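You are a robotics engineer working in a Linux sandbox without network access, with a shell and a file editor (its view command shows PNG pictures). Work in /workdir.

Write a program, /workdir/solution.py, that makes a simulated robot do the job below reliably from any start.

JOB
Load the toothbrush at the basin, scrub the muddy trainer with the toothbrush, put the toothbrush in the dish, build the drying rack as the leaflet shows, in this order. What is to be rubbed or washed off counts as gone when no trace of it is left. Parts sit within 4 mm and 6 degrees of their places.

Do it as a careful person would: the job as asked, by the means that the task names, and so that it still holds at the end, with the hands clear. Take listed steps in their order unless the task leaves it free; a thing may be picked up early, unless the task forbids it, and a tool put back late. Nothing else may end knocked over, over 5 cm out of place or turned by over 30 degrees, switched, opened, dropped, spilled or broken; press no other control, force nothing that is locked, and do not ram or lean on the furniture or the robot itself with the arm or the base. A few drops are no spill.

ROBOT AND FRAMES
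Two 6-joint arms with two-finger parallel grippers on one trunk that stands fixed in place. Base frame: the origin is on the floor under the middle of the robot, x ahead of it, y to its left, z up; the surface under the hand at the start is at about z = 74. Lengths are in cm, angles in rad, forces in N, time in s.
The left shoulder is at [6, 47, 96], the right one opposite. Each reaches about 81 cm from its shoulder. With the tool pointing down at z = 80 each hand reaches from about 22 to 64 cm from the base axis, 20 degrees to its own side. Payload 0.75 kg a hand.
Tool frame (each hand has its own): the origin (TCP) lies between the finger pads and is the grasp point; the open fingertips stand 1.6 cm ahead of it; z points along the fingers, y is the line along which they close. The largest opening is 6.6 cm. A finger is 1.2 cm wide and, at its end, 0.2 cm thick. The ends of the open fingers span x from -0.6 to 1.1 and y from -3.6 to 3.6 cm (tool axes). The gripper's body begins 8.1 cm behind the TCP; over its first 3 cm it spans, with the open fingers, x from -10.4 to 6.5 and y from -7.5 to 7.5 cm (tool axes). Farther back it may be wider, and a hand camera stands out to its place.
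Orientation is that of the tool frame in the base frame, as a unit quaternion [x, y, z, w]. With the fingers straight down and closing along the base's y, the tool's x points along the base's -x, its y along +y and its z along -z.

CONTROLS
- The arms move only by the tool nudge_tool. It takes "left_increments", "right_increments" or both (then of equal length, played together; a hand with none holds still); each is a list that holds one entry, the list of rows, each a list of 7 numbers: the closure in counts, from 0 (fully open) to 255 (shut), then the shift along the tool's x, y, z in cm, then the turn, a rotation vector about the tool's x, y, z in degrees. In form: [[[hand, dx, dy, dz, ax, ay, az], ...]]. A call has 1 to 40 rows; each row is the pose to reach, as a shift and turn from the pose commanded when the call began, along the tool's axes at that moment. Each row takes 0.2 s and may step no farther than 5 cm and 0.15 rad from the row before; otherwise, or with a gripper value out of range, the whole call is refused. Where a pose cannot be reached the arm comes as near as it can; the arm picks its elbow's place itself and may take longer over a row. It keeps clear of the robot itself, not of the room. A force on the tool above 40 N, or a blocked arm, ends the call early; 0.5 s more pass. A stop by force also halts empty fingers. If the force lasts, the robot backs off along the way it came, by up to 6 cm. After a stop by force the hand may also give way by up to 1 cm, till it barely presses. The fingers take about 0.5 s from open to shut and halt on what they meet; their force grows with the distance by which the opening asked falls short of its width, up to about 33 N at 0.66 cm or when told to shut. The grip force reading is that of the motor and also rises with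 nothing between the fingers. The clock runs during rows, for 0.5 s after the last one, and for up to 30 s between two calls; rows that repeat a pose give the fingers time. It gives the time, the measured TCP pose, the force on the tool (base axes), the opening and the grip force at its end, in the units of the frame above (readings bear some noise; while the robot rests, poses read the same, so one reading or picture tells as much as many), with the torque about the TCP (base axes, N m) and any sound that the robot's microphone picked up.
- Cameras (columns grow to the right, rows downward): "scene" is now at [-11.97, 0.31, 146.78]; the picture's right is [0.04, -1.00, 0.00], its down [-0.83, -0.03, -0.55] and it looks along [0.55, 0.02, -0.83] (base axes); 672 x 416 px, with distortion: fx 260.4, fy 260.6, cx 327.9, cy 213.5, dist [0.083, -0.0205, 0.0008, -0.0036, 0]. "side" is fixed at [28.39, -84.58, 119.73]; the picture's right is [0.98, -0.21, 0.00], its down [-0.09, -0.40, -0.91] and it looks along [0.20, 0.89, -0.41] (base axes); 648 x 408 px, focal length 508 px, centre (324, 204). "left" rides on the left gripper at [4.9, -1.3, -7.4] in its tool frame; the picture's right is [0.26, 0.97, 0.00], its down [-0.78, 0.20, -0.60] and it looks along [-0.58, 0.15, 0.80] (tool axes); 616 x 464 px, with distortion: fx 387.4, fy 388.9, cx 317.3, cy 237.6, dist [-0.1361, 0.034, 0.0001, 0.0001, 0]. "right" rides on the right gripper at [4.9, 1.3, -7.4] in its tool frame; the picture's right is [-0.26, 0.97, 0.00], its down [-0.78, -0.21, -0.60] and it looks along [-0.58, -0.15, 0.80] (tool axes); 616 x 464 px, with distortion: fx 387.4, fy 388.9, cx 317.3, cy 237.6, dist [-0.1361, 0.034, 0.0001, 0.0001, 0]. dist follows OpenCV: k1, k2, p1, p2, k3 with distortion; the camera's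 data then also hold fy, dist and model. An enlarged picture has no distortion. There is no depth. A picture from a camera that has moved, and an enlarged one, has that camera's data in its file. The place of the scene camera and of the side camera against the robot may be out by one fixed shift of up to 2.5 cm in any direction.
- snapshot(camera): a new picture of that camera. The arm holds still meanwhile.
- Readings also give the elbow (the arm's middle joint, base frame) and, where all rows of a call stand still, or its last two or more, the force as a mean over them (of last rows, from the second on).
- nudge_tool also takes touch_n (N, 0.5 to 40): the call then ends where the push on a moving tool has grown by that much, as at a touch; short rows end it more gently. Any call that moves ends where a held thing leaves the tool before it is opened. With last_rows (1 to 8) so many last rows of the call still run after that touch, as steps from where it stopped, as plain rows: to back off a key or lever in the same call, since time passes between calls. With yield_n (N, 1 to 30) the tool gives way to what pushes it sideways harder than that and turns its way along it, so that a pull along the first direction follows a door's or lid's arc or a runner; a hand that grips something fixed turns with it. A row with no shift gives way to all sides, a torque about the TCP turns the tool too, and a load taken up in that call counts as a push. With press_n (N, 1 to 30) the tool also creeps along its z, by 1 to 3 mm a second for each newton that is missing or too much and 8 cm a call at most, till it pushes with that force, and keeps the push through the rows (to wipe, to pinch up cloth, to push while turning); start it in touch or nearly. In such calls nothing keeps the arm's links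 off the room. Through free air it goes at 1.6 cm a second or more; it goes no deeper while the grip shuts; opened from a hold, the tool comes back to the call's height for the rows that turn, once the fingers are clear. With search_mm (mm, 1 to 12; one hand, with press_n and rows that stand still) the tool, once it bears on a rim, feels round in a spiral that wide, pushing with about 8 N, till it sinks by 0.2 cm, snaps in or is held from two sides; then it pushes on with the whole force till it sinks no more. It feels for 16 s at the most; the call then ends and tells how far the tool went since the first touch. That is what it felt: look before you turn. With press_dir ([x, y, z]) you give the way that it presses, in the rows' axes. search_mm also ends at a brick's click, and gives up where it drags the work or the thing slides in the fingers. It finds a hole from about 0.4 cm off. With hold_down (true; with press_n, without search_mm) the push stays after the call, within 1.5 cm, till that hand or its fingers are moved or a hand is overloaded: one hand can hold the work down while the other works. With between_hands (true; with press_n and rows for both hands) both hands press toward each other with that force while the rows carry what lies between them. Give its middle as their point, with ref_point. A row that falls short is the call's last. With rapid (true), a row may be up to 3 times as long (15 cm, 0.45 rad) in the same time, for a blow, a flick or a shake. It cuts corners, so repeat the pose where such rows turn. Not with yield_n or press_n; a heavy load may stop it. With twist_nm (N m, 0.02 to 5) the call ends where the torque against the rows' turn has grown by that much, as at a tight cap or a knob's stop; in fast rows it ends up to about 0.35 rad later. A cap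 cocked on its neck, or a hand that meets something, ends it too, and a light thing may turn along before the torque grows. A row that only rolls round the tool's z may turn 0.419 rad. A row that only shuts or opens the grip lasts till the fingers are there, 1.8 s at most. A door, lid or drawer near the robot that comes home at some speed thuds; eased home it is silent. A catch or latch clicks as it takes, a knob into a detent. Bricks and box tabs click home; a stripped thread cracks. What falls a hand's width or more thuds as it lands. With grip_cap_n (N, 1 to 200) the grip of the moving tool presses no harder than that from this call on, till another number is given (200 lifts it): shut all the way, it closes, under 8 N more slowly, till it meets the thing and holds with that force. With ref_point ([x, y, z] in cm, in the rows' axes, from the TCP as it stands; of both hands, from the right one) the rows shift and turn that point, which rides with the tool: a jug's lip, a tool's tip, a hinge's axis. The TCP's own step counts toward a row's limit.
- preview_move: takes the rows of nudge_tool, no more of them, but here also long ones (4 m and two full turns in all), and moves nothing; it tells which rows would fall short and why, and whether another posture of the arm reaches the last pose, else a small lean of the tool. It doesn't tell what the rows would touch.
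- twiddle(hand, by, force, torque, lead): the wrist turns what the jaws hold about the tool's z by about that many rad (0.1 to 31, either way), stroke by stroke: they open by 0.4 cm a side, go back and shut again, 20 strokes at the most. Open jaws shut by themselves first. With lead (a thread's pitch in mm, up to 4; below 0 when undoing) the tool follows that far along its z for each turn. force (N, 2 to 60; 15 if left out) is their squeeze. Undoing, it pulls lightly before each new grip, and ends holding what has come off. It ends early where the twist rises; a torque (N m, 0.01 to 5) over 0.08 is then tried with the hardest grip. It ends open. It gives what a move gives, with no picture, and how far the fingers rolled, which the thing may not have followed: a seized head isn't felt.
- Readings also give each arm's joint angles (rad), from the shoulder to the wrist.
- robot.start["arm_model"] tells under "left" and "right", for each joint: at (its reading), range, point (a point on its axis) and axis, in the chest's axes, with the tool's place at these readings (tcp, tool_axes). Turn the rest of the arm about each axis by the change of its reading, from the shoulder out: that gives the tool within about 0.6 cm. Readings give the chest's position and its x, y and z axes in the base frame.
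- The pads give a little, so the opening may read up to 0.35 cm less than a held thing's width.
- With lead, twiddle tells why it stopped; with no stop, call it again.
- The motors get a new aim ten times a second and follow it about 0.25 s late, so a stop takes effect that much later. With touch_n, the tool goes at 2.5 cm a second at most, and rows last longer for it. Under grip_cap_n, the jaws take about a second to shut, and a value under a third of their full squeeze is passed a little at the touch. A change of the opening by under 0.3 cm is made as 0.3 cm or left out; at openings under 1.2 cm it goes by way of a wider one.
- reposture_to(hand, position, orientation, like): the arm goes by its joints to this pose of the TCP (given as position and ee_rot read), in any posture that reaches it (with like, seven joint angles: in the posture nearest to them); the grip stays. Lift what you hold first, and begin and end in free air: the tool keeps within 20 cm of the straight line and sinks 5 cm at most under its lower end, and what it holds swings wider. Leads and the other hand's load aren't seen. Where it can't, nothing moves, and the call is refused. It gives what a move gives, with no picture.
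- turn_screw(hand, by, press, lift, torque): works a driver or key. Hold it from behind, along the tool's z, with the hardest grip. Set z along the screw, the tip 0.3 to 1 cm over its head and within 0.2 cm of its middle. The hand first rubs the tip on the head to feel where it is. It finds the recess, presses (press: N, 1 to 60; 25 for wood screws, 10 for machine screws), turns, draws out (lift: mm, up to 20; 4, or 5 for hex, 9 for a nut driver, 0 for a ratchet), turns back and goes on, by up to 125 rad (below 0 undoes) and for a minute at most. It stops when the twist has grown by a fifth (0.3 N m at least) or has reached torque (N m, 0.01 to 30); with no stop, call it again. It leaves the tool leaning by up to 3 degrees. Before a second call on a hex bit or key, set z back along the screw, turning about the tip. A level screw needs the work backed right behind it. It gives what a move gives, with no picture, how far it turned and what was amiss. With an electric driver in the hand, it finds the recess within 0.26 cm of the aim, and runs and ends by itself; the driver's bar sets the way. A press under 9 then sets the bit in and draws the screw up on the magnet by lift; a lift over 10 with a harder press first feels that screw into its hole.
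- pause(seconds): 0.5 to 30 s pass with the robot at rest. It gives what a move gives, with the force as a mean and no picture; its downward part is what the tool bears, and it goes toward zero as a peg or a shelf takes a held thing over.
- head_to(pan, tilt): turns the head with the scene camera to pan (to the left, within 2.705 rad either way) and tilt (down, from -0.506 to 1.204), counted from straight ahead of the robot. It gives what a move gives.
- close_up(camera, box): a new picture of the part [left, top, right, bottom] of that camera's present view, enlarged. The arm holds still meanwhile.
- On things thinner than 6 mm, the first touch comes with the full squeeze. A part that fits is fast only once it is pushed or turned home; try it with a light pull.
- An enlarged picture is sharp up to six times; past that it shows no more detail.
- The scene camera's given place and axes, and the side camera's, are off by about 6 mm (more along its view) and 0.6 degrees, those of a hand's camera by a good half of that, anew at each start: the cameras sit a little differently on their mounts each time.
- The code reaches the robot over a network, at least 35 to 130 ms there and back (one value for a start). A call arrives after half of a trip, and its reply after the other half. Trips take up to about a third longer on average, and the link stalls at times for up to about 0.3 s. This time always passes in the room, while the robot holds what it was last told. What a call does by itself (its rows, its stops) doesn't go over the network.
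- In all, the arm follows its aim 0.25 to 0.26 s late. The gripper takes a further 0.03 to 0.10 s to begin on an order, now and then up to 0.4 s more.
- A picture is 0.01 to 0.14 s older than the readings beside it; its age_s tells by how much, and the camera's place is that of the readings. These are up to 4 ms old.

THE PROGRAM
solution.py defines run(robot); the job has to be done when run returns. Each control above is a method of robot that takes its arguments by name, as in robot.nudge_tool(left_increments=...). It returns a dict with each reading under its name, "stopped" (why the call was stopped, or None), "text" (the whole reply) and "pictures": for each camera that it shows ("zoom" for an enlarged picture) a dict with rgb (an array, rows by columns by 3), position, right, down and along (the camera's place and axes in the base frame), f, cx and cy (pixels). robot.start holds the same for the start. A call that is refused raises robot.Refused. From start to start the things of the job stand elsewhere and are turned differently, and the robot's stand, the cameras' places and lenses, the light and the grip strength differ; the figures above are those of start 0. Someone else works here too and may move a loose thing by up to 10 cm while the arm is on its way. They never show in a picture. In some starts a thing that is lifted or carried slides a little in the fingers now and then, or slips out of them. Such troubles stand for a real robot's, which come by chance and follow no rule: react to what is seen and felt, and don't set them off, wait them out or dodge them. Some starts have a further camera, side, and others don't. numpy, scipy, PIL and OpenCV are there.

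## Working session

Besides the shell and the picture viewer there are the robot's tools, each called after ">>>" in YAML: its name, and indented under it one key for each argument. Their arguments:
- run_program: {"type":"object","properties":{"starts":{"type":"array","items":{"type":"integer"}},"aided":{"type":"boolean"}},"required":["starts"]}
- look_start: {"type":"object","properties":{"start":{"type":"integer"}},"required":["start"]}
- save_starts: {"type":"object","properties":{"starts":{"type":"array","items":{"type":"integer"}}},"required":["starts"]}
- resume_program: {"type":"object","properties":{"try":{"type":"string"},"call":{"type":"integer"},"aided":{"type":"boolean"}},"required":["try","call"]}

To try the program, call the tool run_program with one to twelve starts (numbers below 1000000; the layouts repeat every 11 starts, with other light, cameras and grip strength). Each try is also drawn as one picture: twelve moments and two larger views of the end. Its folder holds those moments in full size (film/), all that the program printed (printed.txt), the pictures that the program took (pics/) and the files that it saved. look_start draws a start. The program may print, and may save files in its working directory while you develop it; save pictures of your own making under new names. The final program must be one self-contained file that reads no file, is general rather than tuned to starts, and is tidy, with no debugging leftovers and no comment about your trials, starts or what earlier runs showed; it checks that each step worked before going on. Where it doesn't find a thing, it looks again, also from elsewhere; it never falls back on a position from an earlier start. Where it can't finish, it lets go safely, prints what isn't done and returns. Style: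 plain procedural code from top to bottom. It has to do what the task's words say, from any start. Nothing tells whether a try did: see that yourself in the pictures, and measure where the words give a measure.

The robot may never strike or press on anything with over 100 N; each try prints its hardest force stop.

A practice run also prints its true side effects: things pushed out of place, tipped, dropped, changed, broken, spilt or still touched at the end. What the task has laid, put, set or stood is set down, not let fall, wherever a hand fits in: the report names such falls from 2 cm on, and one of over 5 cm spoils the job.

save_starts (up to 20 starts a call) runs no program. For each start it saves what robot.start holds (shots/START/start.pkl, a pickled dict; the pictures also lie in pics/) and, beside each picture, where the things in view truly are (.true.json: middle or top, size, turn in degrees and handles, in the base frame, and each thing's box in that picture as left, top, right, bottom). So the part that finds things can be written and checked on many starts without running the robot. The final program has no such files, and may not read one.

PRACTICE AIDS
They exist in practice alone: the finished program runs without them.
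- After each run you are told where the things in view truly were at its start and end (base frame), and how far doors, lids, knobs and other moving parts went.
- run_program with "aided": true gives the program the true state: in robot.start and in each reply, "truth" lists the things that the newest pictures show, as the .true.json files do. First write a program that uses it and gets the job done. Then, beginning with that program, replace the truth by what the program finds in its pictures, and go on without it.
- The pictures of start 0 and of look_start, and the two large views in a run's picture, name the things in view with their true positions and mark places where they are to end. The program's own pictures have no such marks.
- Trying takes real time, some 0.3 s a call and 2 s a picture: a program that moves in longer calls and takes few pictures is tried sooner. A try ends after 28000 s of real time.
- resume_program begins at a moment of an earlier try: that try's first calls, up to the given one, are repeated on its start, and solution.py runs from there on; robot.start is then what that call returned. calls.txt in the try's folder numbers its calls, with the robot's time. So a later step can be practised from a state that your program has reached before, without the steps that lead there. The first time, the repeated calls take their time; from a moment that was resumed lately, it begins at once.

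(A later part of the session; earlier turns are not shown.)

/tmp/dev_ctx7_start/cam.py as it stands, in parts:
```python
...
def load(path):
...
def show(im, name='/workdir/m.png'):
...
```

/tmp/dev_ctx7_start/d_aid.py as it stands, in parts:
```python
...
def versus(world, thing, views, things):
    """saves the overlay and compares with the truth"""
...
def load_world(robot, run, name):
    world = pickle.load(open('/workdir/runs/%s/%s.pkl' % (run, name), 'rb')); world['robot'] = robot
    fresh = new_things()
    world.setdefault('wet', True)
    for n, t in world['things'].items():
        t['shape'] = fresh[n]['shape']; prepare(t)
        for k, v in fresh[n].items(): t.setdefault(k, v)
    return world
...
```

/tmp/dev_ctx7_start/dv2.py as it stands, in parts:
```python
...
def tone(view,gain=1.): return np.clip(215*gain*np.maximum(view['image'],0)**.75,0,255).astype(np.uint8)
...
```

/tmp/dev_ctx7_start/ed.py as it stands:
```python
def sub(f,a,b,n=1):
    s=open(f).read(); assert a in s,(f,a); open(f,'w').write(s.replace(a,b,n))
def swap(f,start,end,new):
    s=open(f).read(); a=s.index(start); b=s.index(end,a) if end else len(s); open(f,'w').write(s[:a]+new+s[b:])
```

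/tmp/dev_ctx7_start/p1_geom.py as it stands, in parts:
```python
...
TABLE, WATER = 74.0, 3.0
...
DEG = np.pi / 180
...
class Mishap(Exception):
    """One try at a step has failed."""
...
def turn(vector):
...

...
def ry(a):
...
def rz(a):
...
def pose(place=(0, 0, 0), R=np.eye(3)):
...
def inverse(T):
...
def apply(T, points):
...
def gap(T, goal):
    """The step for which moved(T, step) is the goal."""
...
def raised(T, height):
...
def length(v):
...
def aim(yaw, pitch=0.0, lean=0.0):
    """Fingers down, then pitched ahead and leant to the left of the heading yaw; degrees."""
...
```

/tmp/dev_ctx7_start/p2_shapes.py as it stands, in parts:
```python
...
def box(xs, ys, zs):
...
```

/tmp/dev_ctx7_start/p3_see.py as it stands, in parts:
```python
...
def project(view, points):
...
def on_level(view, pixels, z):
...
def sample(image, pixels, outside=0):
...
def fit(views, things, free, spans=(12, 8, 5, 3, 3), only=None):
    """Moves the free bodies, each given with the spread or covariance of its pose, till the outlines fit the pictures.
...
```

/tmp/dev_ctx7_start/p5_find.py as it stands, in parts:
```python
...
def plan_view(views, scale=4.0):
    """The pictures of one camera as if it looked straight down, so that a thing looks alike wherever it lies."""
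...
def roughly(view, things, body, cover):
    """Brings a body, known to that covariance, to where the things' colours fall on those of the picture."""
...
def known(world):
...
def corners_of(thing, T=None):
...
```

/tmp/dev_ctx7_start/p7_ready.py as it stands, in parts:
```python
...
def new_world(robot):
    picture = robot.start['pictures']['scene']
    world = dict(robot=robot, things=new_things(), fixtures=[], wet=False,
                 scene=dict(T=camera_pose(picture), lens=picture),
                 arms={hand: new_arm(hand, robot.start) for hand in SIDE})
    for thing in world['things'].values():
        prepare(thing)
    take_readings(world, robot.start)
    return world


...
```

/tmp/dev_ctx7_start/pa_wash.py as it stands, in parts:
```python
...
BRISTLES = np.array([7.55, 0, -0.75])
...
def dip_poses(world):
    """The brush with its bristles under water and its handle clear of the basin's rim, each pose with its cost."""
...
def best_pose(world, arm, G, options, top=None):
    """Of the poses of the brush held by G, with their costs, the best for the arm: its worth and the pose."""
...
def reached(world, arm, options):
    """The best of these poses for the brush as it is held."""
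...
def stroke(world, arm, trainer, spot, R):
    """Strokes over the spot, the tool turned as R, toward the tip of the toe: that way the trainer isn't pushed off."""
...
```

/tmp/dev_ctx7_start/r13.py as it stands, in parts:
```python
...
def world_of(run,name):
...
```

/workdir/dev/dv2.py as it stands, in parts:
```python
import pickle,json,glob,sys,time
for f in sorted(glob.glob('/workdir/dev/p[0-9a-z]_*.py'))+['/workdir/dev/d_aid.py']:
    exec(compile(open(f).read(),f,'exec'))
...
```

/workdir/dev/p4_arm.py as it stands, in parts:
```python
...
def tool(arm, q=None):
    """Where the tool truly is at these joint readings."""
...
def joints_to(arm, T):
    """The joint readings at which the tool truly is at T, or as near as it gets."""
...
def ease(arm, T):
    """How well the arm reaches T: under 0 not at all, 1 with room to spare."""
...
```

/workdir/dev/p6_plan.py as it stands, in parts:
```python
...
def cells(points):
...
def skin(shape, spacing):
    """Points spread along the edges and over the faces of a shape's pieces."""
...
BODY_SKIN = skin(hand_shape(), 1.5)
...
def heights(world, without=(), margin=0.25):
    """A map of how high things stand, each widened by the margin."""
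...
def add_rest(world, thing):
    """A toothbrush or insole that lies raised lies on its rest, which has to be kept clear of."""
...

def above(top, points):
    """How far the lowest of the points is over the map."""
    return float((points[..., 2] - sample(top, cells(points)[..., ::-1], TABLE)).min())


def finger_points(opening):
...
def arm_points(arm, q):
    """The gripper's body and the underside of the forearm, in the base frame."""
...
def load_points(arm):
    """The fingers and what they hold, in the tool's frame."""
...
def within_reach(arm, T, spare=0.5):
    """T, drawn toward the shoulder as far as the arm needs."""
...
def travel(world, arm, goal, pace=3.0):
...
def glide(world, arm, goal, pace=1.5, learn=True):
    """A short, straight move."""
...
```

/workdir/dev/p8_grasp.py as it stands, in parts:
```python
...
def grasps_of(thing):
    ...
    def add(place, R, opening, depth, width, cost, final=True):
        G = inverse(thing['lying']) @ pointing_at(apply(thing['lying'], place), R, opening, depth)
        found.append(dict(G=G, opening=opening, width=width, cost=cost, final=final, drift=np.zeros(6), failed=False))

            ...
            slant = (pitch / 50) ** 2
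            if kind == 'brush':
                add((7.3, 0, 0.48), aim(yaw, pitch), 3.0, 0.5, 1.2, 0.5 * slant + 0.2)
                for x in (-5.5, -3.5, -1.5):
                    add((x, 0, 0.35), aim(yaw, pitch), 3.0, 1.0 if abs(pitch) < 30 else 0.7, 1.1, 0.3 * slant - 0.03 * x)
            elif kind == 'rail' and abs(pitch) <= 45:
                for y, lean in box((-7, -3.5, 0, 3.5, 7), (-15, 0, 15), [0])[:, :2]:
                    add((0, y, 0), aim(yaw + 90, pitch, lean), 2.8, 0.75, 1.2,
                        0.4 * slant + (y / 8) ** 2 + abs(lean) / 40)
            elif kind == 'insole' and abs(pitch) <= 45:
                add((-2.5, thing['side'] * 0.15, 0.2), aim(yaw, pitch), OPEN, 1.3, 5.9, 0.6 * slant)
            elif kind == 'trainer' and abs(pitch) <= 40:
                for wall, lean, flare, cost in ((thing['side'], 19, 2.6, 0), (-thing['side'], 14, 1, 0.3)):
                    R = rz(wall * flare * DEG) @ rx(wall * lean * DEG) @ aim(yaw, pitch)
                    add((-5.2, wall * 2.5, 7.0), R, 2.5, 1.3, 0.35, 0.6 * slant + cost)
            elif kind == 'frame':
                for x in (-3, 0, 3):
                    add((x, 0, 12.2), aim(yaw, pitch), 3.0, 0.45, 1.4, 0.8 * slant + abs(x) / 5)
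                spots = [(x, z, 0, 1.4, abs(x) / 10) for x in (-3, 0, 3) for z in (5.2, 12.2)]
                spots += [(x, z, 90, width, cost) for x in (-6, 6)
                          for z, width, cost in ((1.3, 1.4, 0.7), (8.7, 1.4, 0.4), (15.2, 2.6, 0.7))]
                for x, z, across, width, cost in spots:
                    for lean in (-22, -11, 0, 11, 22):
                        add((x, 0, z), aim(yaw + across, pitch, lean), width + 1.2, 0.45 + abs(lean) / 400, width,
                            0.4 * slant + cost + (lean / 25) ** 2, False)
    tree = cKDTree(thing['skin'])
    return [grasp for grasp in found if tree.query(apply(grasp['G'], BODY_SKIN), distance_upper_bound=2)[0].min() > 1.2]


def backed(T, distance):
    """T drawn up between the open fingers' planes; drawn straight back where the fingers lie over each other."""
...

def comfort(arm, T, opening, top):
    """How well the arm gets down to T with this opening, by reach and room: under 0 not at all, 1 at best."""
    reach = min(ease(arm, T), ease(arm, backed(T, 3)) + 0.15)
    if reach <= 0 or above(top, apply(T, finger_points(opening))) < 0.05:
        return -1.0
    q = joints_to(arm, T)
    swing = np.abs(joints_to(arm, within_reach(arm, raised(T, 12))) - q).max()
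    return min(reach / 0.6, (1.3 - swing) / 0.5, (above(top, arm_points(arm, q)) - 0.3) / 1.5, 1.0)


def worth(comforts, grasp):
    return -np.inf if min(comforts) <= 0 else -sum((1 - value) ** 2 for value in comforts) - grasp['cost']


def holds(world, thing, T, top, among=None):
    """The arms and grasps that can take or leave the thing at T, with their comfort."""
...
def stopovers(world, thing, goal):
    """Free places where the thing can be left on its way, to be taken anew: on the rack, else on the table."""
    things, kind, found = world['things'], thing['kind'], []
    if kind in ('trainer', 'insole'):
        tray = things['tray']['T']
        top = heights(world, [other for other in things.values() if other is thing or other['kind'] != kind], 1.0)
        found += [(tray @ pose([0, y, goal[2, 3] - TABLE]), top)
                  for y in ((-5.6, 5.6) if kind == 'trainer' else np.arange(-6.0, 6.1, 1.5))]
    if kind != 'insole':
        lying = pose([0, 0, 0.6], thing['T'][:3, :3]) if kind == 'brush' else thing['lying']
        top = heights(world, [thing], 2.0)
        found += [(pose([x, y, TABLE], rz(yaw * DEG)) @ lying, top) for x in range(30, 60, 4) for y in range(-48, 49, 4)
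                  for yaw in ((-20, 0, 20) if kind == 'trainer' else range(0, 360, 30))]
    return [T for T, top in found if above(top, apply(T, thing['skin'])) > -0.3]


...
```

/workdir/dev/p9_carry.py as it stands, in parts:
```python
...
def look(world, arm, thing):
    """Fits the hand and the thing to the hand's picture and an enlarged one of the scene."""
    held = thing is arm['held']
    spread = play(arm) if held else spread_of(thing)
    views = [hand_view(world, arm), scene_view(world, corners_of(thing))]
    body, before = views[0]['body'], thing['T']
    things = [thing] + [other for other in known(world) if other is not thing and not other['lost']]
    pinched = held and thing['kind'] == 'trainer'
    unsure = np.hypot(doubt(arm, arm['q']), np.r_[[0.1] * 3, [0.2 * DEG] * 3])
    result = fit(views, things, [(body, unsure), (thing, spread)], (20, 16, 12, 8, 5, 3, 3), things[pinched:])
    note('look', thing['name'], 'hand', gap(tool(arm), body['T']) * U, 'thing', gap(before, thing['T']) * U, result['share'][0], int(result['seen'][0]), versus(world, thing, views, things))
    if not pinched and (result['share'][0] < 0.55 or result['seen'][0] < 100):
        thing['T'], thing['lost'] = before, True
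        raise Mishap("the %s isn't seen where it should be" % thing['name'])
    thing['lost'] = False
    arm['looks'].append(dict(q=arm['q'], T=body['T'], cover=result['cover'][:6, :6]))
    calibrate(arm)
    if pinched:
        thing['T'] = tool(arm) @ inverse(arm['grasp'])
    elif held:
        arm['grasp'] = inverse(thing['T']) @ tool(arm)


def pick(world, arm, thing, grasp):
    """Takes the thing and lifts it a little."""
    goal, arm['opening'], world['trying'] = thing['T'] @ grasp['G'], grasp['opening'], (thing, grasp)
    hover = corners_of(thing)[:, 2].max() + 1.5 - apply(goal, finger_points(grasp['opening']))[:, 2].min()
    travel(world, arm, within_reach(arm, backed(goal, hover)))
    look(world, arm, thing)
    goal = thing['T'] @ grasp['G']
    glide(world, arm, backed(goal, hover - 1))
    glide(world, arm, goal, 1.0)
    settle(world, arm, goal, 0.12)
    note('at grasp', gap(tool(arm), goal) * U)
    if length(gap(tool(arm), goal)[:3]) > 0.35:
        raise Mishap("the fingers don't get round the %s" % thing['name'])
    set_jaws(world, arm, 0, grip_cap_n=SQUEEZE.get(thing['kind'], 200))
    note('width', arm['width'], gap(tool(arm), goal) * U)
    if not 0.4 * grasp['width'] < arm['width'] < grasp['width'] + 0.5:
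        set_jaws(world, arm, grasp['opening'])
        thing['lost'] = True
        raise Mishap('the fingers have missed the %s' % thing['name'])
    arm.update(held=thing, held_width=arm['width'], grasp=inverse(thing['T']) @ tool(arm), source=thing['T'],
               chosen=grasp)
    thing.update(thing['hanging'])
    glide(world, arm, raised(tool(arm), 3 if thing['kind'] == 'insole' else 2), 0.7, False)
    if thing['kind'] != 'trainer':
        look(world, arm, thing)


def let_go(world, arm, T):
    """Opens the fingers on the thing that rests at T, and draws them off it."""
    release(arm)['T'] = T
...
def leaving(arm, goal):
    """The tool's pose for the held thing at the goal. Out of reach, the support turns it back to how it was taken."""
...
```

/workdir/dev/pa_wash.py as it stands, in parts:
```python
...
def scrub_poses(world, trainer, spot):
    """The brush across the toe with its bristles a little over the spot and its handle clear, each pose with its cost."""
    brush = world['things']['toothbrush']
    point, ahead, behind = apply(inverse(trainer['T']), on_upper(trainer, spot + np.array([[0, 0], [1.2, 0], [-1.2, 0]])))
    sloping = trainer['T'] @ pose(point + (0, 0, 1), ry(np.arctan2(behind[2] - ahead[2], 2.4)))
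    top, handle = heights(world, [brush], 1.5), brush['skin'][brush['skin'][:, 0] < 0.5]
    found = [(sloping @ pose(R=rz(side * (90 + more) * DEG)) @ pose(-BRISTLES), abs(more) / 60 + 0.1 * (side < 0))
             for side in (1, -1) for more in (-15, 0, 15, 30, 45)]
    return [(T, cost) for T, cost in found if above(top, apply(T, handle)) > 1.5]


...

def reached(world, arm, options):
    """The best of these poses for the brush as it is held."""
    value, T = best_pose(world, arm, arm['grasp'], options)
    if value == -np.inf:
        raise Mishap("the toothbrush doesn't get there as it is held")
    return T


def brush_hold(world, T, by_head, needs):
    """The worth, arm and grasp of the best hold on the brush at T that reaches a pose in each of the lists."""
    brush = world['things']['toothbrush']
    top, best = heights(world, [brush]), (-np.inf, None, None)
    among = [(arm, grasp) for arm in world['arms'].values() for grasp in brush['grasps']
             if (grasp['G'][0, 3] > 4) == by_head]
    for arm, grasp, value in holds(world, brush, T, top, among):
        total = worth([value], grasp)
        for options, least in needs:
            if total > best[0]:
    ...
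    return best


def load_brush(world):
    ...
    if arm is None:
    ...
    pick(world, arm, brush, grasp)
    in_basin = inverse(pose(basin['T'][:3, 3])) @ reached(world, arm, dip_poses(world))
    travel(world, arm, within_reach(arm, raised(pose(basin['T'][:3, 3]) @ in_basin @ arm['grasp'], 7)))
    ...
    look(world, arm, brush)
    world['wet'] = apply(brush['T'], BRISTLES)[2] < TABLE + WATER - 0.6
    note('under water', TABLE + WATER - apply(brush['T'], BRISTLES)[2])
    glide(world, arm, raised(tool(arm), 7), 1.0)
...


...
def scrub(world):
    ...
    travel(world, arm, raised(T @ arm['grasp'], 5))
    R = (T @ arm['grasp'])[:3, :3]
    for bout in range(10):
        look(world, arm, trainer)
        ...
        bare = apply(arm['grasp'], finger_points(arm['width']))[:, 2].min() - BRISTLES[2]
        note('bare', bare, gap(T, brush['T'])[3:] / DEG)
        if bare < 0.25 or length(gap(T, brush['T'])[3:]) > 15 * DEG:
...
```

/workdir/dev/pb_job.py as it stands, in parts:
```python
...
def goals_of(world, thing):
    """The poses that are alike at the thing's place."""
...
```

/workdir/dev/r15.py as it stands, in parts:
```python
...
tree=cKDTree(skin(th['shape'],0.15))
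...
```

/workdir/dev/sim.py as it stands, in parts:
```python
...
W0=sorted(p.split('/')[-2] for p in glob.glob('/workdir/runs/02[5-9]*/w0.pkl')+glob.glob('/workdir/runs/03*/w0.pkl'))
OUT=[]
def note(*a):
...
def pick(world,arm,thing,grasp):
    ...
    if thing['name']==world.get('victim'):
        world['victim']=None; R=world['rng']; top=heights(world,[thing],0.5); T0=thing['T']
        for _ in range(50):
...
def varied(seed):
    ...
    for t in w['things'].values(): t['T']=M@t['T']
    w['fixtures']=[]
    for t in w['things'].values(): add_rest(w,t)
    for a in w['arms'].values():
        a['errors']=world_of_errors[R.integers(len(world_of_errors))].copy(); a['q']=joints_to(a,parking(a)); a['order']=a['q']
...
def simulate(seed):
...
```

```bash
cd /workdir/dev; python3 - <<'E'
from ed import *
# C: filter by finger room, alignment in hand
sub('p8_grasp.py','''    tree = cKDTree(thing['skin'])
    return [grasp for grasp in found if tree.query(apply(grasp['G'], BODY_SKIN), distance_upper_bound=2)[0].min() > 1.2]
''','''    tree = cKDTree(skin(thing['shape'], 0.25) if kind == 'frame' else thing['skin'])

    def clear(grasp, points, room):
        return np.isinf(tree.query(apply(grasp['G'], points), distance_upper_bound=room)[0]).all()

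    return [grasp for grasp in found if clear(grasp, BODY_SKIN, 1.2)
            and (kind != 'frame' or clear(grasp, finger_points(grasp['opening']), 0.3))]
''')
sub('p8_grasp.py',"found.append(dict(G=G, opening=opening, width=width, cost=cost, final=final, drift=np.zeros(6), failed=False))",
"found.append(dict(G=G, place=np.array(place), opening=opening, width=width, cost=cost, final=final,\n                          drift=np.zeros(6), failed=False))")
sub('p9_carry.py','''    thing.update(thing['hanging'])
    glide(world, arm, raised(tool(arm), 3 if thing['kind'] == 'insole' else 2), 0.7, False)
''','''    thing.update(thing['hanging'])
    lift = 3 if thing['kind'] == 'insole' else 2
    if thing['kind'] == 'frame':
        squaring = np.cross(grasp['G'][:3, 1], np.rint(grasp['G'][:3, 1]))
        arm['grasp'] = pose(grasp['place'], turn(0.7 * squaring)) @ pose(-grasp['place']) @ arm['grasp']
        lift += 10 * length(squaring)
    glide(world, arm, raised(tool(arm), lift), 0.7, False)
''')
swap('p9_carry.py',"    result = fit(views, things, [(body, unsure)","    thing['lost'] = False\n    arm['looks']",'''    for rough in (None, *views[:2 * held]):
        if rough:
            roughly(rough, things, thing, 4 * spread)
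        result = fit(views, things, [(body, unsure), (thing, spread)], (20, 16, 12, 8, 5, 3, 3), things[pinched:])
        note('look', thing['name'], 'hand', gap(tool(arm), body['T']) * U, 'thing', gap(before, thing['T']) * U, result['share'][0], int(result['seen'][0]), versus(world, thing, views, things))
        if pinched or result['share'][0] > 0.55 and result['seen'][0] > 100:
            break
        thing['T'], body['T'] = before, tool(arm)
    else:
        thing['lost'] = True
        raise Mishap("the %s isn't seen where it should be" % thing['name'])
''')
# E
swap('pa_wash.py',"def reached(","def brush_hold",'''def reached(world, arm, options, near=None):
    """The best of these poses for the brush as it is held; if one is given, the nearer to that the better."""
    if near is not None:
        options = [(T, cost + 2 * length(gap(near, T)[3:])) for T, cost in options]
    value, T = best_pose(world, arm, arm['grasp'], options)
    if value == -np.inf:
        raise Mishap("the toothbrush doesn't get there as it is held")
    return T


''')
swap('pa_wash.py',"    in_basin = inverse","    glide(world, arm, goal, 1.0)\n    take",'''    T = reached(world, arm, dip_poses(world))
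    travel(world, arm, within_reach(arm, raised(T @ arm['grasp'], 8)))
    look(world, arm, basin)
    look(world, arm, brush)
    goal = reached(world, arm, dip_poses(world), T) @ arm['grasp']
    travel(world, arm, within_reach(arm, raised(goal, 8)), 1.5)
''')
# D
sub('pa_wash.py',"pose(R=rz(side * (90 + more) * DEG)) @ pose(-BRISTLES), abs(more) / 60 + 0.1 * (side < 0))\n             for side in (1, -1) for more in (-15, 0, 15, 30, 45)]",
 "pose(R=rz(side * (90 + more) * DEG) @ ry(4 * DEG)) @ pose(-BRISTLES),\n              abs(more) / 60 + 0.1 * (side < 0)) for side in (1, -1) for more in (-15, 0, 15, 30, 45)]")
sub('pa_wash.py','''    R = (T @ arm['grasp'])[:3, :3]
    for bout in range(10):''','''    for _ in range(10):''')
swap('pa_wash.py',"        note('bare'","    else:\n        world['wet']",'''        level = leaving(arm, T)
        note('bare', bare, gap(T, brush['T'])[3:] / DEG, gap(grasp['G'], arm['grasp'])[3:] / DEG, gap(T @ arm['grasp'], level)[3:] / DEG)
        if bare < 0.25 or length(gap(T @ arm['grasp'], level)[3:]) > 8 * DEG or not as_chosen(arm):
            break
        spot = spots.mean(0) if len(spots) else world['patch'] + world['finish'].pop()
        stroke(world, arm, trainer, spot, level[:3, :3])
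''')
sub('pa_wash.py'," or not as_chosen(arm)"," or length(gap(grasp['G'], arm['grasp'])[3:]) > 18 * DEG")
E
sed -n '/^def scrub(/,$p' pa_wash.py; python3 r15.py | head -20; (timeout 500 python3 sim.py 0 18 > /tmp/s0.txt 2>&1 &  timeout 500 python3 sim.py 18 36 > /tmp/s1.txt 2>&1; wait); cat /tmp/s0.txt /tmp/s1.txt | sed 's/[a-z0-9]*-0\.[0-4] *//g; s/MISHAP//g' | cut -c1-230
```

```text
def scrub(world):
    """Takes the wet brush by its head, where it can press, and scrubs till no mud is left, and then a little more."""
    brush, trainer = at_hand(world, 'toothbrush'), at_hand(world, 'right trainer')
    if world.get('clean'):
        return True
    if not world['wet']:
        load_brush(world)
        return False
    if 'patch' not in world:
        spots = find_mud(world, trainer)
        if not len(spots):
            raise Mishap('no mud is seen on the trainer')
        world['patch'], world['finish'] = spots.mean(0), [(0.7, 0), (0, 0)]
    needs = [(scrub_poses(world, trainer, world['patch']), -np.inf), ([(T, 0) for T in dish_poses(world)], -1)]
    _, arm, grasp = brush_hold(world, brush['T'], True, needs)
    if arm is None:
        raise Mishap('no arm can bring the toothbrush to the trainer')
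    pick(world, arm, brush, grasp)
    T = reached(world, arm, scrub_poses(world, trainer, world['patch']))
    travel(world, arm, raised(T @ arm['grasp'], 5))
    for _ in range(10):
        look(world, arm, trainer)
        look(world, arm, brush)
        spots = find_mud(world, trainer)
        if not len(spots) and not world['finish']:
            world['clean'] = True
            value, T = best_pose(world, arm, arm['grasp'], [(T, 0) for T in dish_poses(world)])
            put(world, arm, T if value > -np.inf else arm['source'])
            return True
        bare = apply(arm['grasp'], finger_points(arm['width']))[:, 2].min() - BRISTLES[2]
        level = leaving(arm, T)
        note('bare', bare, gap(T, brush['T'])[3:] / DEG, gap(grasp['G'], arm['grasp'])[3:] / DEG, gap(T @ arm['grasp'], level)[3:] / DEG)
        if bare < 0.25 or length(gap(T @ arm['grasp'], level)[3:]) > 8 * DEG or length(gap(grasp['G'], arm['grasp'])[3:]) > 18 * DEG:
            break
        spot = spots.mean(0) if len(spots) else world['patch'] + world['finish'].pop()
        stroke(world, arm, trainer, spot, level[:3, :3])
    else:
        world['wet'] = False
    put(world, arm, arm['source'])
    return False
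2.438265323638916 2350
0.8333697319030762
 here left [-6.29  1.46  0.91] [ 0.19 -0.95  0.25] False 0.62 0.93
 here left [-6.27  1.31  0.82] [ 0.19 -0.92  0.34] False 0.64 0.96
 here left [-6.27  1.34  0.94] [ 0.19 -0.95  0.25] False 0.59 0.93
 here left [-1.15  1.37  4.85] [ 0.63 -0.75  0.19] False 0.1 0.45
 here left [-6.28  1.44  1.05] [ 0.19 -0.97  0.17] False 0.36 0.91
 here left [-6.35  1.37  7.55] [ 0.19 -0.75  0.63] False 0.31 0.85
move frame2 -1.25
1.5419104099273682 [-6.29  1.46  0.91] [ 0.19 -0.95  0.25] [49.14 31.87 74.6 ]
2.4859440326690674 2350
0.874281644821167
 here left [-1.15  1.37  4.85] [ 0.63 -0.75  0.19] False 0.51 0.45
 here left [-3.84  1.45  4.87] [ 0.49 -0.85  0.19] False 0.67 0.64
 here left [-0.99  1.42  4.86] [ 0.56 -0.8   0.19] False 0.32 0.39
 here left [-3.69  1.47  4.88] [ 0.41 -0.89  0.19] False 0.45 0.59
 here left [-6.3   1.47  0.76] [ 0.19 -0.92  0.34] False 0.86 0.96
 here left [-6.27  1.31  0.82] [ 0.19 -0.92  0.34] False 0.83 0.96
move frame2 -1.02
2.1057467460632324 [-1.15  1.37  4.85] [ 0.63 -0.75  0.19] [58.25 32.   74.6 ]
0 start1 right trainer OK 16s  moved by [-7.  0.] ff1-1.1 li-0.8 
1 start2 frame1 OK 14s ff1-1.4  moved by [-1. -8.] ff2-1.2 li-1.1 
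2 start3 frame2 OK 13s ff1-1.5 ff2-0.9 li-0.9 
3 start10 left trainer OK 13s tt-1.0  moved by [7. 1.] ff1-0.9 rr2-0.8 
4 start11 frame1 OK 17s ff1-1.4  moved by [-4.  7.] ff1-1.5 ff2-0.5 BODY -20.1 ['fit_in', 'let_go', 'glide'] BODY -19.1 ['withdraw', 'park', 'travel'] rr2-1.1 li-0.9 ri-1.0
5 start4  OK 14s ff2-1.5 ff1-0.7 li-0.7 
6 start5 frame1 OK 17s rt-0.7  moved by [-5. -3.] ff2-1.2 rr1-1.0 
7 start6 left trainer OK 18s  moved by [-4.  3.] ff2-1.7 ff1-0.8 rr2-0.6 li-0.9 
8 start7 frame2 OK 14s  moved by [3. 4.] ff2-0.6 ff1-0.8 rr2-0.7 
9 start8 frame2 OK 19s ff2-1.1 ff1-1.1 rr1-0.9 li-1.0 ri-0.5
10 start9 rail2 OK 13s ff2-1.3  moved by [ 6. -1.] li-0.5 
11 start12 frame1 OK 16s ff1-1.0  moved by [-3.  3.] ff1-0.9 li-0.9 
12 start13 frame2 OK 13s ff1-2.4 ff2-1.2 rr2-0.6 li-1.0 
13 start14 right trainer FAIL 7s  moved by [-6. -2.] ff1-inf  no arm can bring the frame1 to its place
14 start15 frame2 OK 15s ff2-1.3  moved by [-3.  3.] ff2-1.1 ff1-0.7 li-0.7 
15 start16 frame2 OK 16s rt-0.7 ff2-1.2  moved by [-3.  5.] ff2-0.9 rr2-0.9 
16 start17 left trainer OK 16s  moved by [-3. -4.] ff2-2.5 ff1-1.0 rr2-0.5 li-0.9 
17 start18 left trainer OK 13s  moved by [-5. -5.] ff1-0.9 rr2-0.7 
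18 start19  OK 20s ff2-1.1 ff1-1.0 rr1-0.9 li-1.0 ri-0.7
19 start20 frame2 OK 14s ff2-1.0  moved by [-2.  7.] ff2-0.7 li-0.9 
20 start21 frame1 OK 15s tt-1.1  moved by [ 1. -7.] ff2-1.1 rr2-0.9 
21 start22 frame1 OK 17s ff2-1.1 ff1-0.7  moved by [ 1. -8.] ff1-0.9 rr2-0.5 li-0.8 
22 start23 left trainer OK 16s  moved by [-5. -8.] ff1-1.0 li-0.9 
23 start1 right trainer OK 15s  moved by [-4. -1.] ff1-1.1 li-0.9 
24 start2 frame2 OK 14s ff1-1.2 ff2-1.2 rr2-0.5 li-1.1 
25 start3 right trainer OK 14s  moved by [-6.  0.] ff1-1.2 ff2-1.2 li-1.2 
26 start10 rail1 FAIL 14s ff1-1.1 rr2-0.9  moved by [-1.  9.] rr1-inf  no arm can bring the rail1 to its place
27 start11 frame2 OK 15s ff1-1.1 ff2-0.7  moved by [-3. -5.] ff2-0.7 rr2-0.5 li-0.8 
28 start4 right trainer OK 15s  moved by [ 4. -3.] ff2-2.2 ff1-0.7 li-0.7 
29 start5 frame2 OK 19s rt-0.7 ff2-1.1  moved by [ 2. -5.] ff2-1.0 rr1-1.0 
30 start6 frame1 OK 16s ff2-1.4 ff1-0.9  moved by [-4.  8.] ff1-0.7 rr2-0.5 li-0.8 
31 start7 frame2 OK 14s  moved by [-0.  5.] ff1-0.9 rr2-0.7 
32 start8 frame2 OK 19s ff2-0.5  moved by [-2. -5.] ff1-1.0 rr1-0.9 li-0.9 
33 start9 frame1 OK 13s  moved by [-3. -7.] ff2-1.1 li-0.8 
34 start12 left trainer OK 15s  moved by [ 8. -4.] ff1-0.9 li-0.9 
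35 start13 left trainer OK 12s  moved by [ 2. -4.] ff1-2.7 ff2-1.1 rr2-0.5 BODY -6.6 ['pick', 'pick', 'glide'] BODY -8.7 ['pick', 'pick', 'glide'] BODY -8.0 ['pick', 'pick', 'glide'] BODY -5.7 ['bring', 'fit_in', 'travel'] li-1.1 
```

```bash
cd /workdir/dev; cat >> sim.py <<'E'
def draw(w,arm=None,name='/workdir/m.png'):
    top=heights(w,margin=0); im=cv2.applyColorMap(np.uint8(np.clip((top-74)**.5*58,0,255)),cv2.COLORMAP_VIRIDIS)
    im=cv2.resize(im,None,fx=2,fy=2,interpolation=cv2.INTER_NEAREST)
    if arm:
        p=np.r_[arm_points(arm,arm['q']),apply(tool(arm),load_points(arm))]; h=p[:,2]-sample(top,cells(p)[...,::-1],TABLE)
        for q,x in zip(cells(p)*2,h): cv2.circle(im,(int(q[1]),int(q[0])),1+int(x<0),(0,0,255) if x<0 else (255,255,255),-1)
    im=im[::-1,::-1][240:900,200:1400]; cv2.imwrite(name,im); return im
E
cat > r16.py <<'E'
__name__='x'; exec(open('/workdir/dev/sim.py').read())
ims=[]
f0=follow
def follow(world,arm,path,*a,**k):
    n=len(OUT); f0(world,arm,path,*a,**k)
    if len(OUT)>n and not world.get('drawn'): world['drawn']=1; ims.append(draw(world,arm)); print(arm['hand'],arm['q'],tool(arm)[:3,3],tool(arm)[:3,2])
for s in (4,35): simulate(s)
for s in (13,26):
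    w=simulate(s); ims.append(draw(w)); 
    th=w['things']['frame1' if s==13 else 'rail1']; top=heights(w,[th]); here=holds(w,th,th['T'],top); print(len(here), th['T'][:3,3], [a['errors'][6:9] for a in w['arms'].values()])
cv2.imwrite('/workdir/m.png',cv2.resize(np.vstack([np.hstack(ims[:2]),np.hstack(ims[2:])]),None,fx=.6,fy=.6,interpolation=cv2.INTER_AREA))
E
python3 r16.py | cut -c1-150
```

```text
left [-0.1   0.7   2.75  1.96  1.65 -1.91] [30.27 31.66 86.32] [ 0.46 -0.89 -0.  ]
4 start11 frame1 OK 17s rt-0.0 lt-0.0 ff1-1.4 MISHAP moved by [-4.  7.] ff1-1.5 ff1-0.0 ff2-0.5 BODY -20.1 ['let_go', 'glide', 'follow'] BODY -19.1 ['
right [ 1.12  0.61  1.87 -1.13  0.71  2.16] [ 36.32 -12.53  77.9 ] [ 0.64 -0.03 -0.77]
35 start13 left trainer OK 12s rt-0.0 lt-0.0 MISHAP moved by [ 2. -4.] lt-0.0 ff1-2.7 ff2-1.1 ff2-0.0 rr2-0.5 BODY -6.6 ['pick', 'glide', 'follow'] BO
13 start14 right trainer FAIL 7s rt-0.0 MISHAP moved by [-6. -2.] rt-0.0 lt-0.0 ff1-inf MISHAP no arm can bring the frame1 to its place
50 [67.66  2.11 74.6 ] [array([ 0.08, -1.18, -0.13]), array([ 0.65,  0.77, -0.18])]
26 start10 rail1 FAIL 14s rt-0.0 lt-0.0 ff2-0.1 ff1-1.1 ff1-0.0 rr2-0.9 rr1-0.0 MISHAP moved by [-1.  9.] rr1-inf MISHAP no arm can bring the rail1 to
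0 [ 35.35 -17.56  74.9 ] [array([-0.03,  0.42, -0.21]), array([ 0.13,  1.89, -0.03])]
```

View /workdir/m.png

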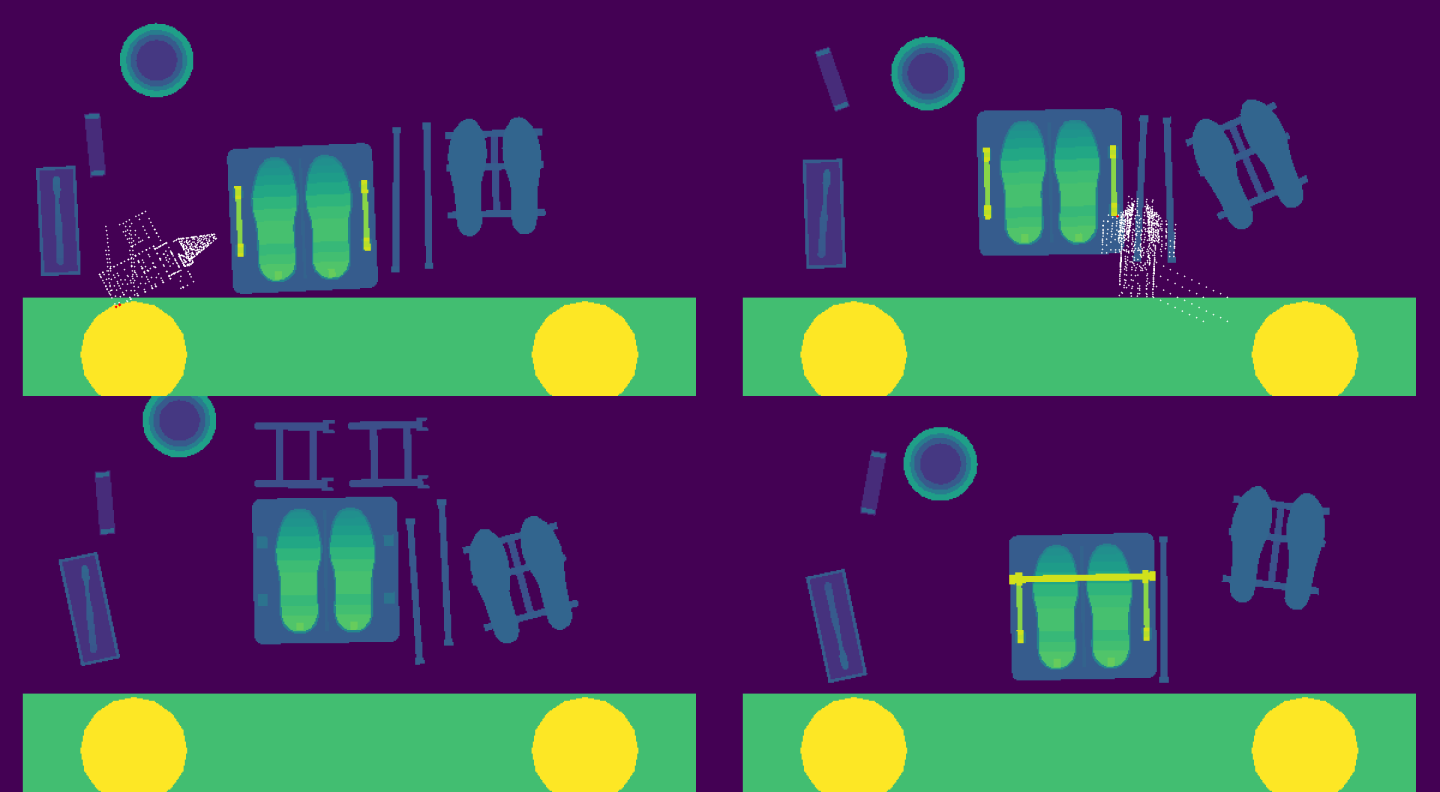

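```bash
cd /workdir/dev; cat > r17.py <<'E'
__name__='x'; exec(open('/workdir/dev/sim.py').read())
w=world_of('027_start23','w8'); log=pickle.load(open('/workdir/runs/027_start23/log.pkl','rb'))
tr=[r for n,k,r in log if n=='snapshot' and k['camera']=='scene'][-1]['truth']
for t in tr:
    if 'centre' in t and ('rail' in t['name'] or 'tray' in t['name']): print({k:v for k,v in t.items() if k in('name','centre','yaw','size','tilt')})
print([ (n,w['things'][n]['T'][:3,3]) for n in ('tray','rail1','rail2')])
t=[t for t in tr if t['name']=='cross rail' and t['centre'][2]<80][0]; tt=[t for t in tr if t['name']=='rack tray'][0]
th=min((w['things'][n] for n in ('rail1','rail2')),key=lambda t:t['T'][2,3])
th['T']=pose(np.array(t['centre'])+np.r_[w['things']['tray']['T'][:2,3]-tt['centre'][:2],0],rz((t['yaw']+90)*DEG))
print(inverse(w['things']['tray']['T'])@th['T'])
top=heights(w,[th]); here=holds(w,th,th['T'],top); print(len(here))
for a,g,v in here[:6]: print(' here',a['hand'],g['G'][:3,3],g['G'][:3,2],g['final'],round(v,2),round(g['cost'],2))
w=simulate(13); th=w['things']['frame1']; goals=goals_of(w,th); top=heights(w,[th]); here=holds(w,th,th['T'],top)
for a,g,v in here[:6]: print(' here',a['hand'],g['G'][:3,3],g['G'][:3,2],g['final'],round(v,2),round(g['cost'],2))
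among=[(a,g) for a in w['arms'].values() for g in th['grasps'] if g['final']]
for goal in goals:
    there=holds(w,th,goal,top,among); print('there',len(there),[(a['hand'],round(v,2)) for a,g,v in there[:4]], {a['hand'] for a,g,v in there})
st=stopovers(w,th,goals[0]); print(len(st), sorted({tuple(apply(T,[0,0,8.25])[:2].round()) for T in st if T[1,3]<10}))
E
python3 r17.py | cut -c1-250; grep -h 'search' ../runs/02[5-7]*/notes.txt | sed 's/  */ /g' | awk '$4>0.3' | cut -c1-100 | head -40
```

```text
{'name': 'rack tray', 'centre': [40.0, -0.5, 75.4], 'size': [30.0, 30.0, 2.8], 'yaw': -89.0, 'tilt': 0}
{'name': 'cross rail', 'centre': [45.9, -0.3, 90.2], 'size': [30.4, 1.8, 1.8], 'yaw': -89.0, 'tilt': 5}
{'name': 'cross rail', 'centre': [36.7, -18.1, 74.9], 'size': [30.4, 1.8, 1.8], 'yaw': 1.0, 'tilt': 0}
[('tray', array([39.99,  0.63, 74.  ])), ('rail1', array([45.97,  0.82, 90.2 ])), ('rail2', array([ 41.37, -24.22,  74.9 ]))]
[[ -0.    -1.    -0.    -3.54]
 [  1.    -0.     0.   -17.55]
 [ -0.    -0.     1.     0.9 ]
 [  0.     0.     0.     1.  ]]
8
 here right [0.   7.08 0.91] [-0.   -0.09 -1.  ] True 1.0 0.77
 here right [0.   7.17 0.95] [-0.   -0.17 -0.98] True 1.0 0.78
 here right [0.   7.26 0.98] [-0.   -0.26 -0.97] True 1.0 0.8
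 here right [0.   7.36 0.99] [-0.   -0.34 -0.94] True 1.0 0.83
 here right [0.   7.47 1.  ] [-0.   -0.42 -0.91] True 1.0 0.87
 here right [0.   7.57 0.99] [-0.   -0.5  -0.87] True 1.0 0.91
13 start14 right trainer FAIL 7s rt-0.0 MISHAP moved by [-6. -2.] rt-0.0 lt-0.0 ff1-inf MISHAP no arm can bring the frame1 to its place
 here right [-1.31  1.31 12.56] [ 0.69 -0.69 -0.19] False 0.28 0.52
 here right [-1.47  1.23 12.57] [ 0.75 -0.63 -0.19] False 0.32 0.59
 here right [-6.35  1.55 16.09] [ 0.19 -0.85 -0.49] False 0.66 1.04
 here right [-6.34  1.57 15.93] [ 0.19 -0.89 -0.41] False 0.59 0.99
 here right [-3.7   1.21 12.47] [ 0.49 -0.85 -0.19] False 0.26 0.64
 here right [-6.36  1.51 16.26] [ 0.19 -0.8  -0.56] False 0.69 1.09
there 0 [] set()
there 87 [('right', 1.0), ('right', 1.0), ('right', 1.0), ('right', 1.0)] {'right'}
152 []
 866 search rail1 0.48 [ 6.57 3.93 0. -0. -0. -0.35]
 717 search rail2 0.53 [ 0.07 0.82 -6.62 0.39 0.46 177.54]
 878 search left insole 0.83 [-5.43 0.35 -2.68 0.02 -0.57 -2.38]
 423 search tray 0.86 [ 1.72 0.07 0. -0. -0. -3.91]
 817 search frame2 0.85 [-0.86 0.87 -9.13 -2.78 5.71 3.12]
 837 search frame2 0.87 [ 2.47 -5.52 -0. -0. 0. -0.12]
 581 search frame2 0.87 [ 1.44 -6.73 -0. -0. 0. 0.87]
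 487 search left trainer 0.53 [-1.4 -4.24 -0. 0. 0. 3.74]
 414 search left trainer 0.57 [ 5.86 0.81 -0. -0. 0. 2.21]
 786 search rail2 0.46 [ -0.73 -3.16 -10.45 -0.77 0.18 0.28]
```

```bash
cd /workdir/dev; cat > r18.py <<'E'
__name__='x'; exec(open('/workdir/dev/sim.py').read())
ims=[]
for run in W0[11:23]:
    w=pickle.load(open('/workdir/runs/%s/w0.pkl'%run,'rb')); plan=plan_view([w['view']])
    cols=np.nonzero(plan['valid'].any(0))[0]; ys=on_level(plan,[[cols.min(),200],[cols.max(),200]],TABLE)[:,1]
    c=np.concatenate([corners_of(t) for t in known(w)]); f=np.concatenate([corners_of(t) for t in known(w) if t['kind']=='frame'])
    print(run,ys,c[:,1].max().round(),c[:,1].min().round(),'far',f[:,0].max().round(),c[:,0].max().round())
    im=tone(plan); p=project(plan,[[f[:,0].max(),59,74],[20,-59,74]]).astype(int); cv2.rectangle(im,tuple(p[0].tolist()),tuple(p[1].tolist()),(255,0,255),1); ims.append(cv2.resize(im,None,fx=.7,fy=.7,interpolation=cv2.INTER_AREA))
show(ims,3)
E
python3 r18.py
```

```text
027_start12 [ 71.5 -69.5] 55.0 -50.0 far 73.0 79.0
027_start13 [ 77.75 -63.25] 58.0 -46.0 far 76.0 76.0
027_start14 [ 77.5  -63.75] 61.0 -45.0 far 74.0 82.0
027_start15 [ 81.   -60.25] 67.0 -48.0 far 71.0 78.0
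027_start16 [ 61.5  -79.75] 42.0 -60.0 far 70.0 80.0
027_start17 [ 78.   -63.25] 62.0 -47.0 far 75.0 84.0
027_start18 [ 69.75 -71.5 ] 50.0 -50.0 far 69.0 80.0
027_start19 [ 76.75 -64.5 ] 61.0 -42.0 far 74.0 83.0
027_start20 [ 71.   -70.25] 59.0 -51.0 far 72.0 72.0
027_start21 [ 70.75 -70.75] 57.0 -51.0 far 73.0 73.0
027_start22 [ 80.   -61.25] 65.0 -40.0 far 70.0 75.0
027_start23 [ 72.   -69.25] 56.0 -50.0 far 73.0 79.0
```

View /workdir/m.png

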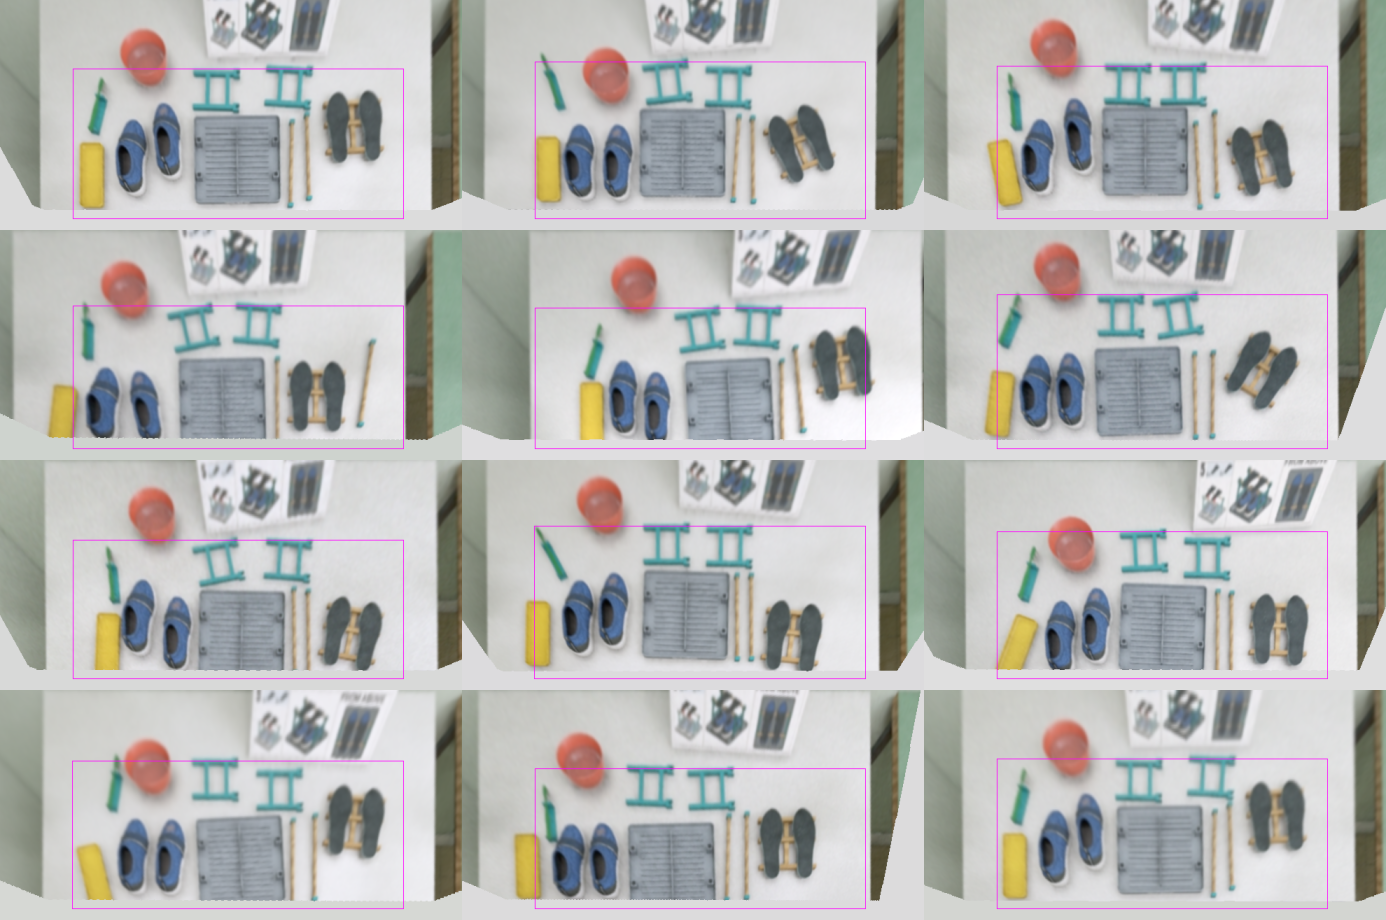

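```bash
cd /workdir/dev; python3 - <<'E'
from ed import *
swap('p8_grasp.py',"def comfort(","def worth",'''def comfort(arm, T, opening, top):
    """How well the arm gets down to T with this opening, by reach and room: under 0 not at all, 1 at best."""
    if ease(arm, T) <= 0 or above(top, apply(T, finger_points(opening))) < 0.05:
        return -1.0
    q = joints_to(arm, T)
    swing = np.abs(joints_to(arm, within_reach(arm, raised(T, 12))) - q).max()
    value = min(ease(arm, T) / 0.6, (ease(arm, backed(T, 3)) + 0.15) / 0.6, (1.3 - swing) / 0.5, 1.0)
    for distance in (0, 3, 6):
        if value > 0:
            room = above(top, arm_points(arm, joints_to(arm, backed(T, distance))))
            value = min(value, (room - 0.3) / 1.5)
    return value


''')
sub('p8_grasp.py','''                        0.4 * slant + (y / 8) ** 2 + abs(lean) / 40)
''','''                        0.4 * slant + (y / 8) ** 2 + abs(lean) / 40)
                for y, lean in box((-9, -4.5, 0, 4.5, 9), (-24, -12, 12, 24), [0])[:, :2]:
                    add((0, y, 0), aim(yaw + 90, pitch, lean), 2.0, 0.78, 1.2,
                        0.4 * slant + (y / 8) ** 2 + abs(lean) / 40 + 1, False)
''')
sub('p8_grasp.py','''        found += [(pose([x, y, TABLE], rz(yaw * DEG)) @ lying, top) for x in range(30, 60, 4) for y in range(-48, 49, 4)
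''','''        found += [(pose([x, y, TABLE], rz(yaw * DEG)) @ lying, top)
                  for x in range(30, 68, 4) for y in np.arange(world['span'][0] + 3, world['span'][1] - 3, 4)
''')
sub('p6_plan.py','''def above(top''','''def add_surroundings(world):
    """Notes how wide the table is at least, the rests, and the leaflet that stands behind the frames."""
    things = known(world)
    ys = np.concatenate([corners_of(thing) for thing in things])[:, 1]
    far, left, _ = np.concatenate([corners_of(thing) for thing in things if thing['kind'] == 'frame']).max(0)
    world['span'], world['fixtures'] = (ys.min(), ys.max()), [box((far + 2.5, far + 20), (ys.min(), left), [105])]
    for thing in things:
        add_rest(world, thing)


def above(top''')
sub('p7_ready.py','''    for thing in world['things'].values():
        add_rest(world, thing)
''','''    add_surroundings(world)
''')
sub('sim.py','''    w['fixtures']=[]
    for t in w['things'].values(): add_rest(w,t)
''','''    add_surroundings(w)
''')
sub('sim.py',"top=heights(world,[thing],0.5); T0","top=heights(world,[thing],1.25); T0")
sub('d_aid.py',"    world.setdefault('wet', True)\n","    world.setdefault('wet', True); world.setdefault('span', (-45, 55))\n")
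E
(timeout 560 python3 sim.py 0 30 > /tmp/s0.txt 2>&1 &  timeout 560 python3 sim.py 30 60 > /tmp/s1.txt 2>&1; wait); cat /tmp/s0.txt /tmp/s1.txt | wc -l; cat /tmp/s0.txt /tmp/s1.txt | sed 's/[a-z0-9]*-0\.[0-9] *//g; s/MISHAP//g' | grep 'FAIL\|BODY\|LIMIT\|-2\.\|Error\| no \| the ' | cut -c1-230
```

```text
60
4 start11 frame1 FAIL 7s ff1-inf  no arm can bring the frame1 to its place
19 start20 frame2 OK 17s ff2-1.0  moved by [-2.  7.] 
32 start8 frame2 OK 19s  moved by [-2. -5.] ff1-1.0 
37 start15 frame1 OK 15s  moved by [1. 5.] BODY ['fit_in', 'let_go', 'glide'] BODY ['withdraw', 'park', 'travel'] 
47 start2 left trainer OK 15s  moved by [-2. -6.] ff2-1.3 li-1.0 
50 start11 rail2 OK 20s ff1-2.0  moved by [4. 0.] rr2-1.2 
59 start14 frame2 FAIL 16s ff1-1.4 ff2-1.1 li-1.4 ri-inf  no arm can bring the right insole to its place
```

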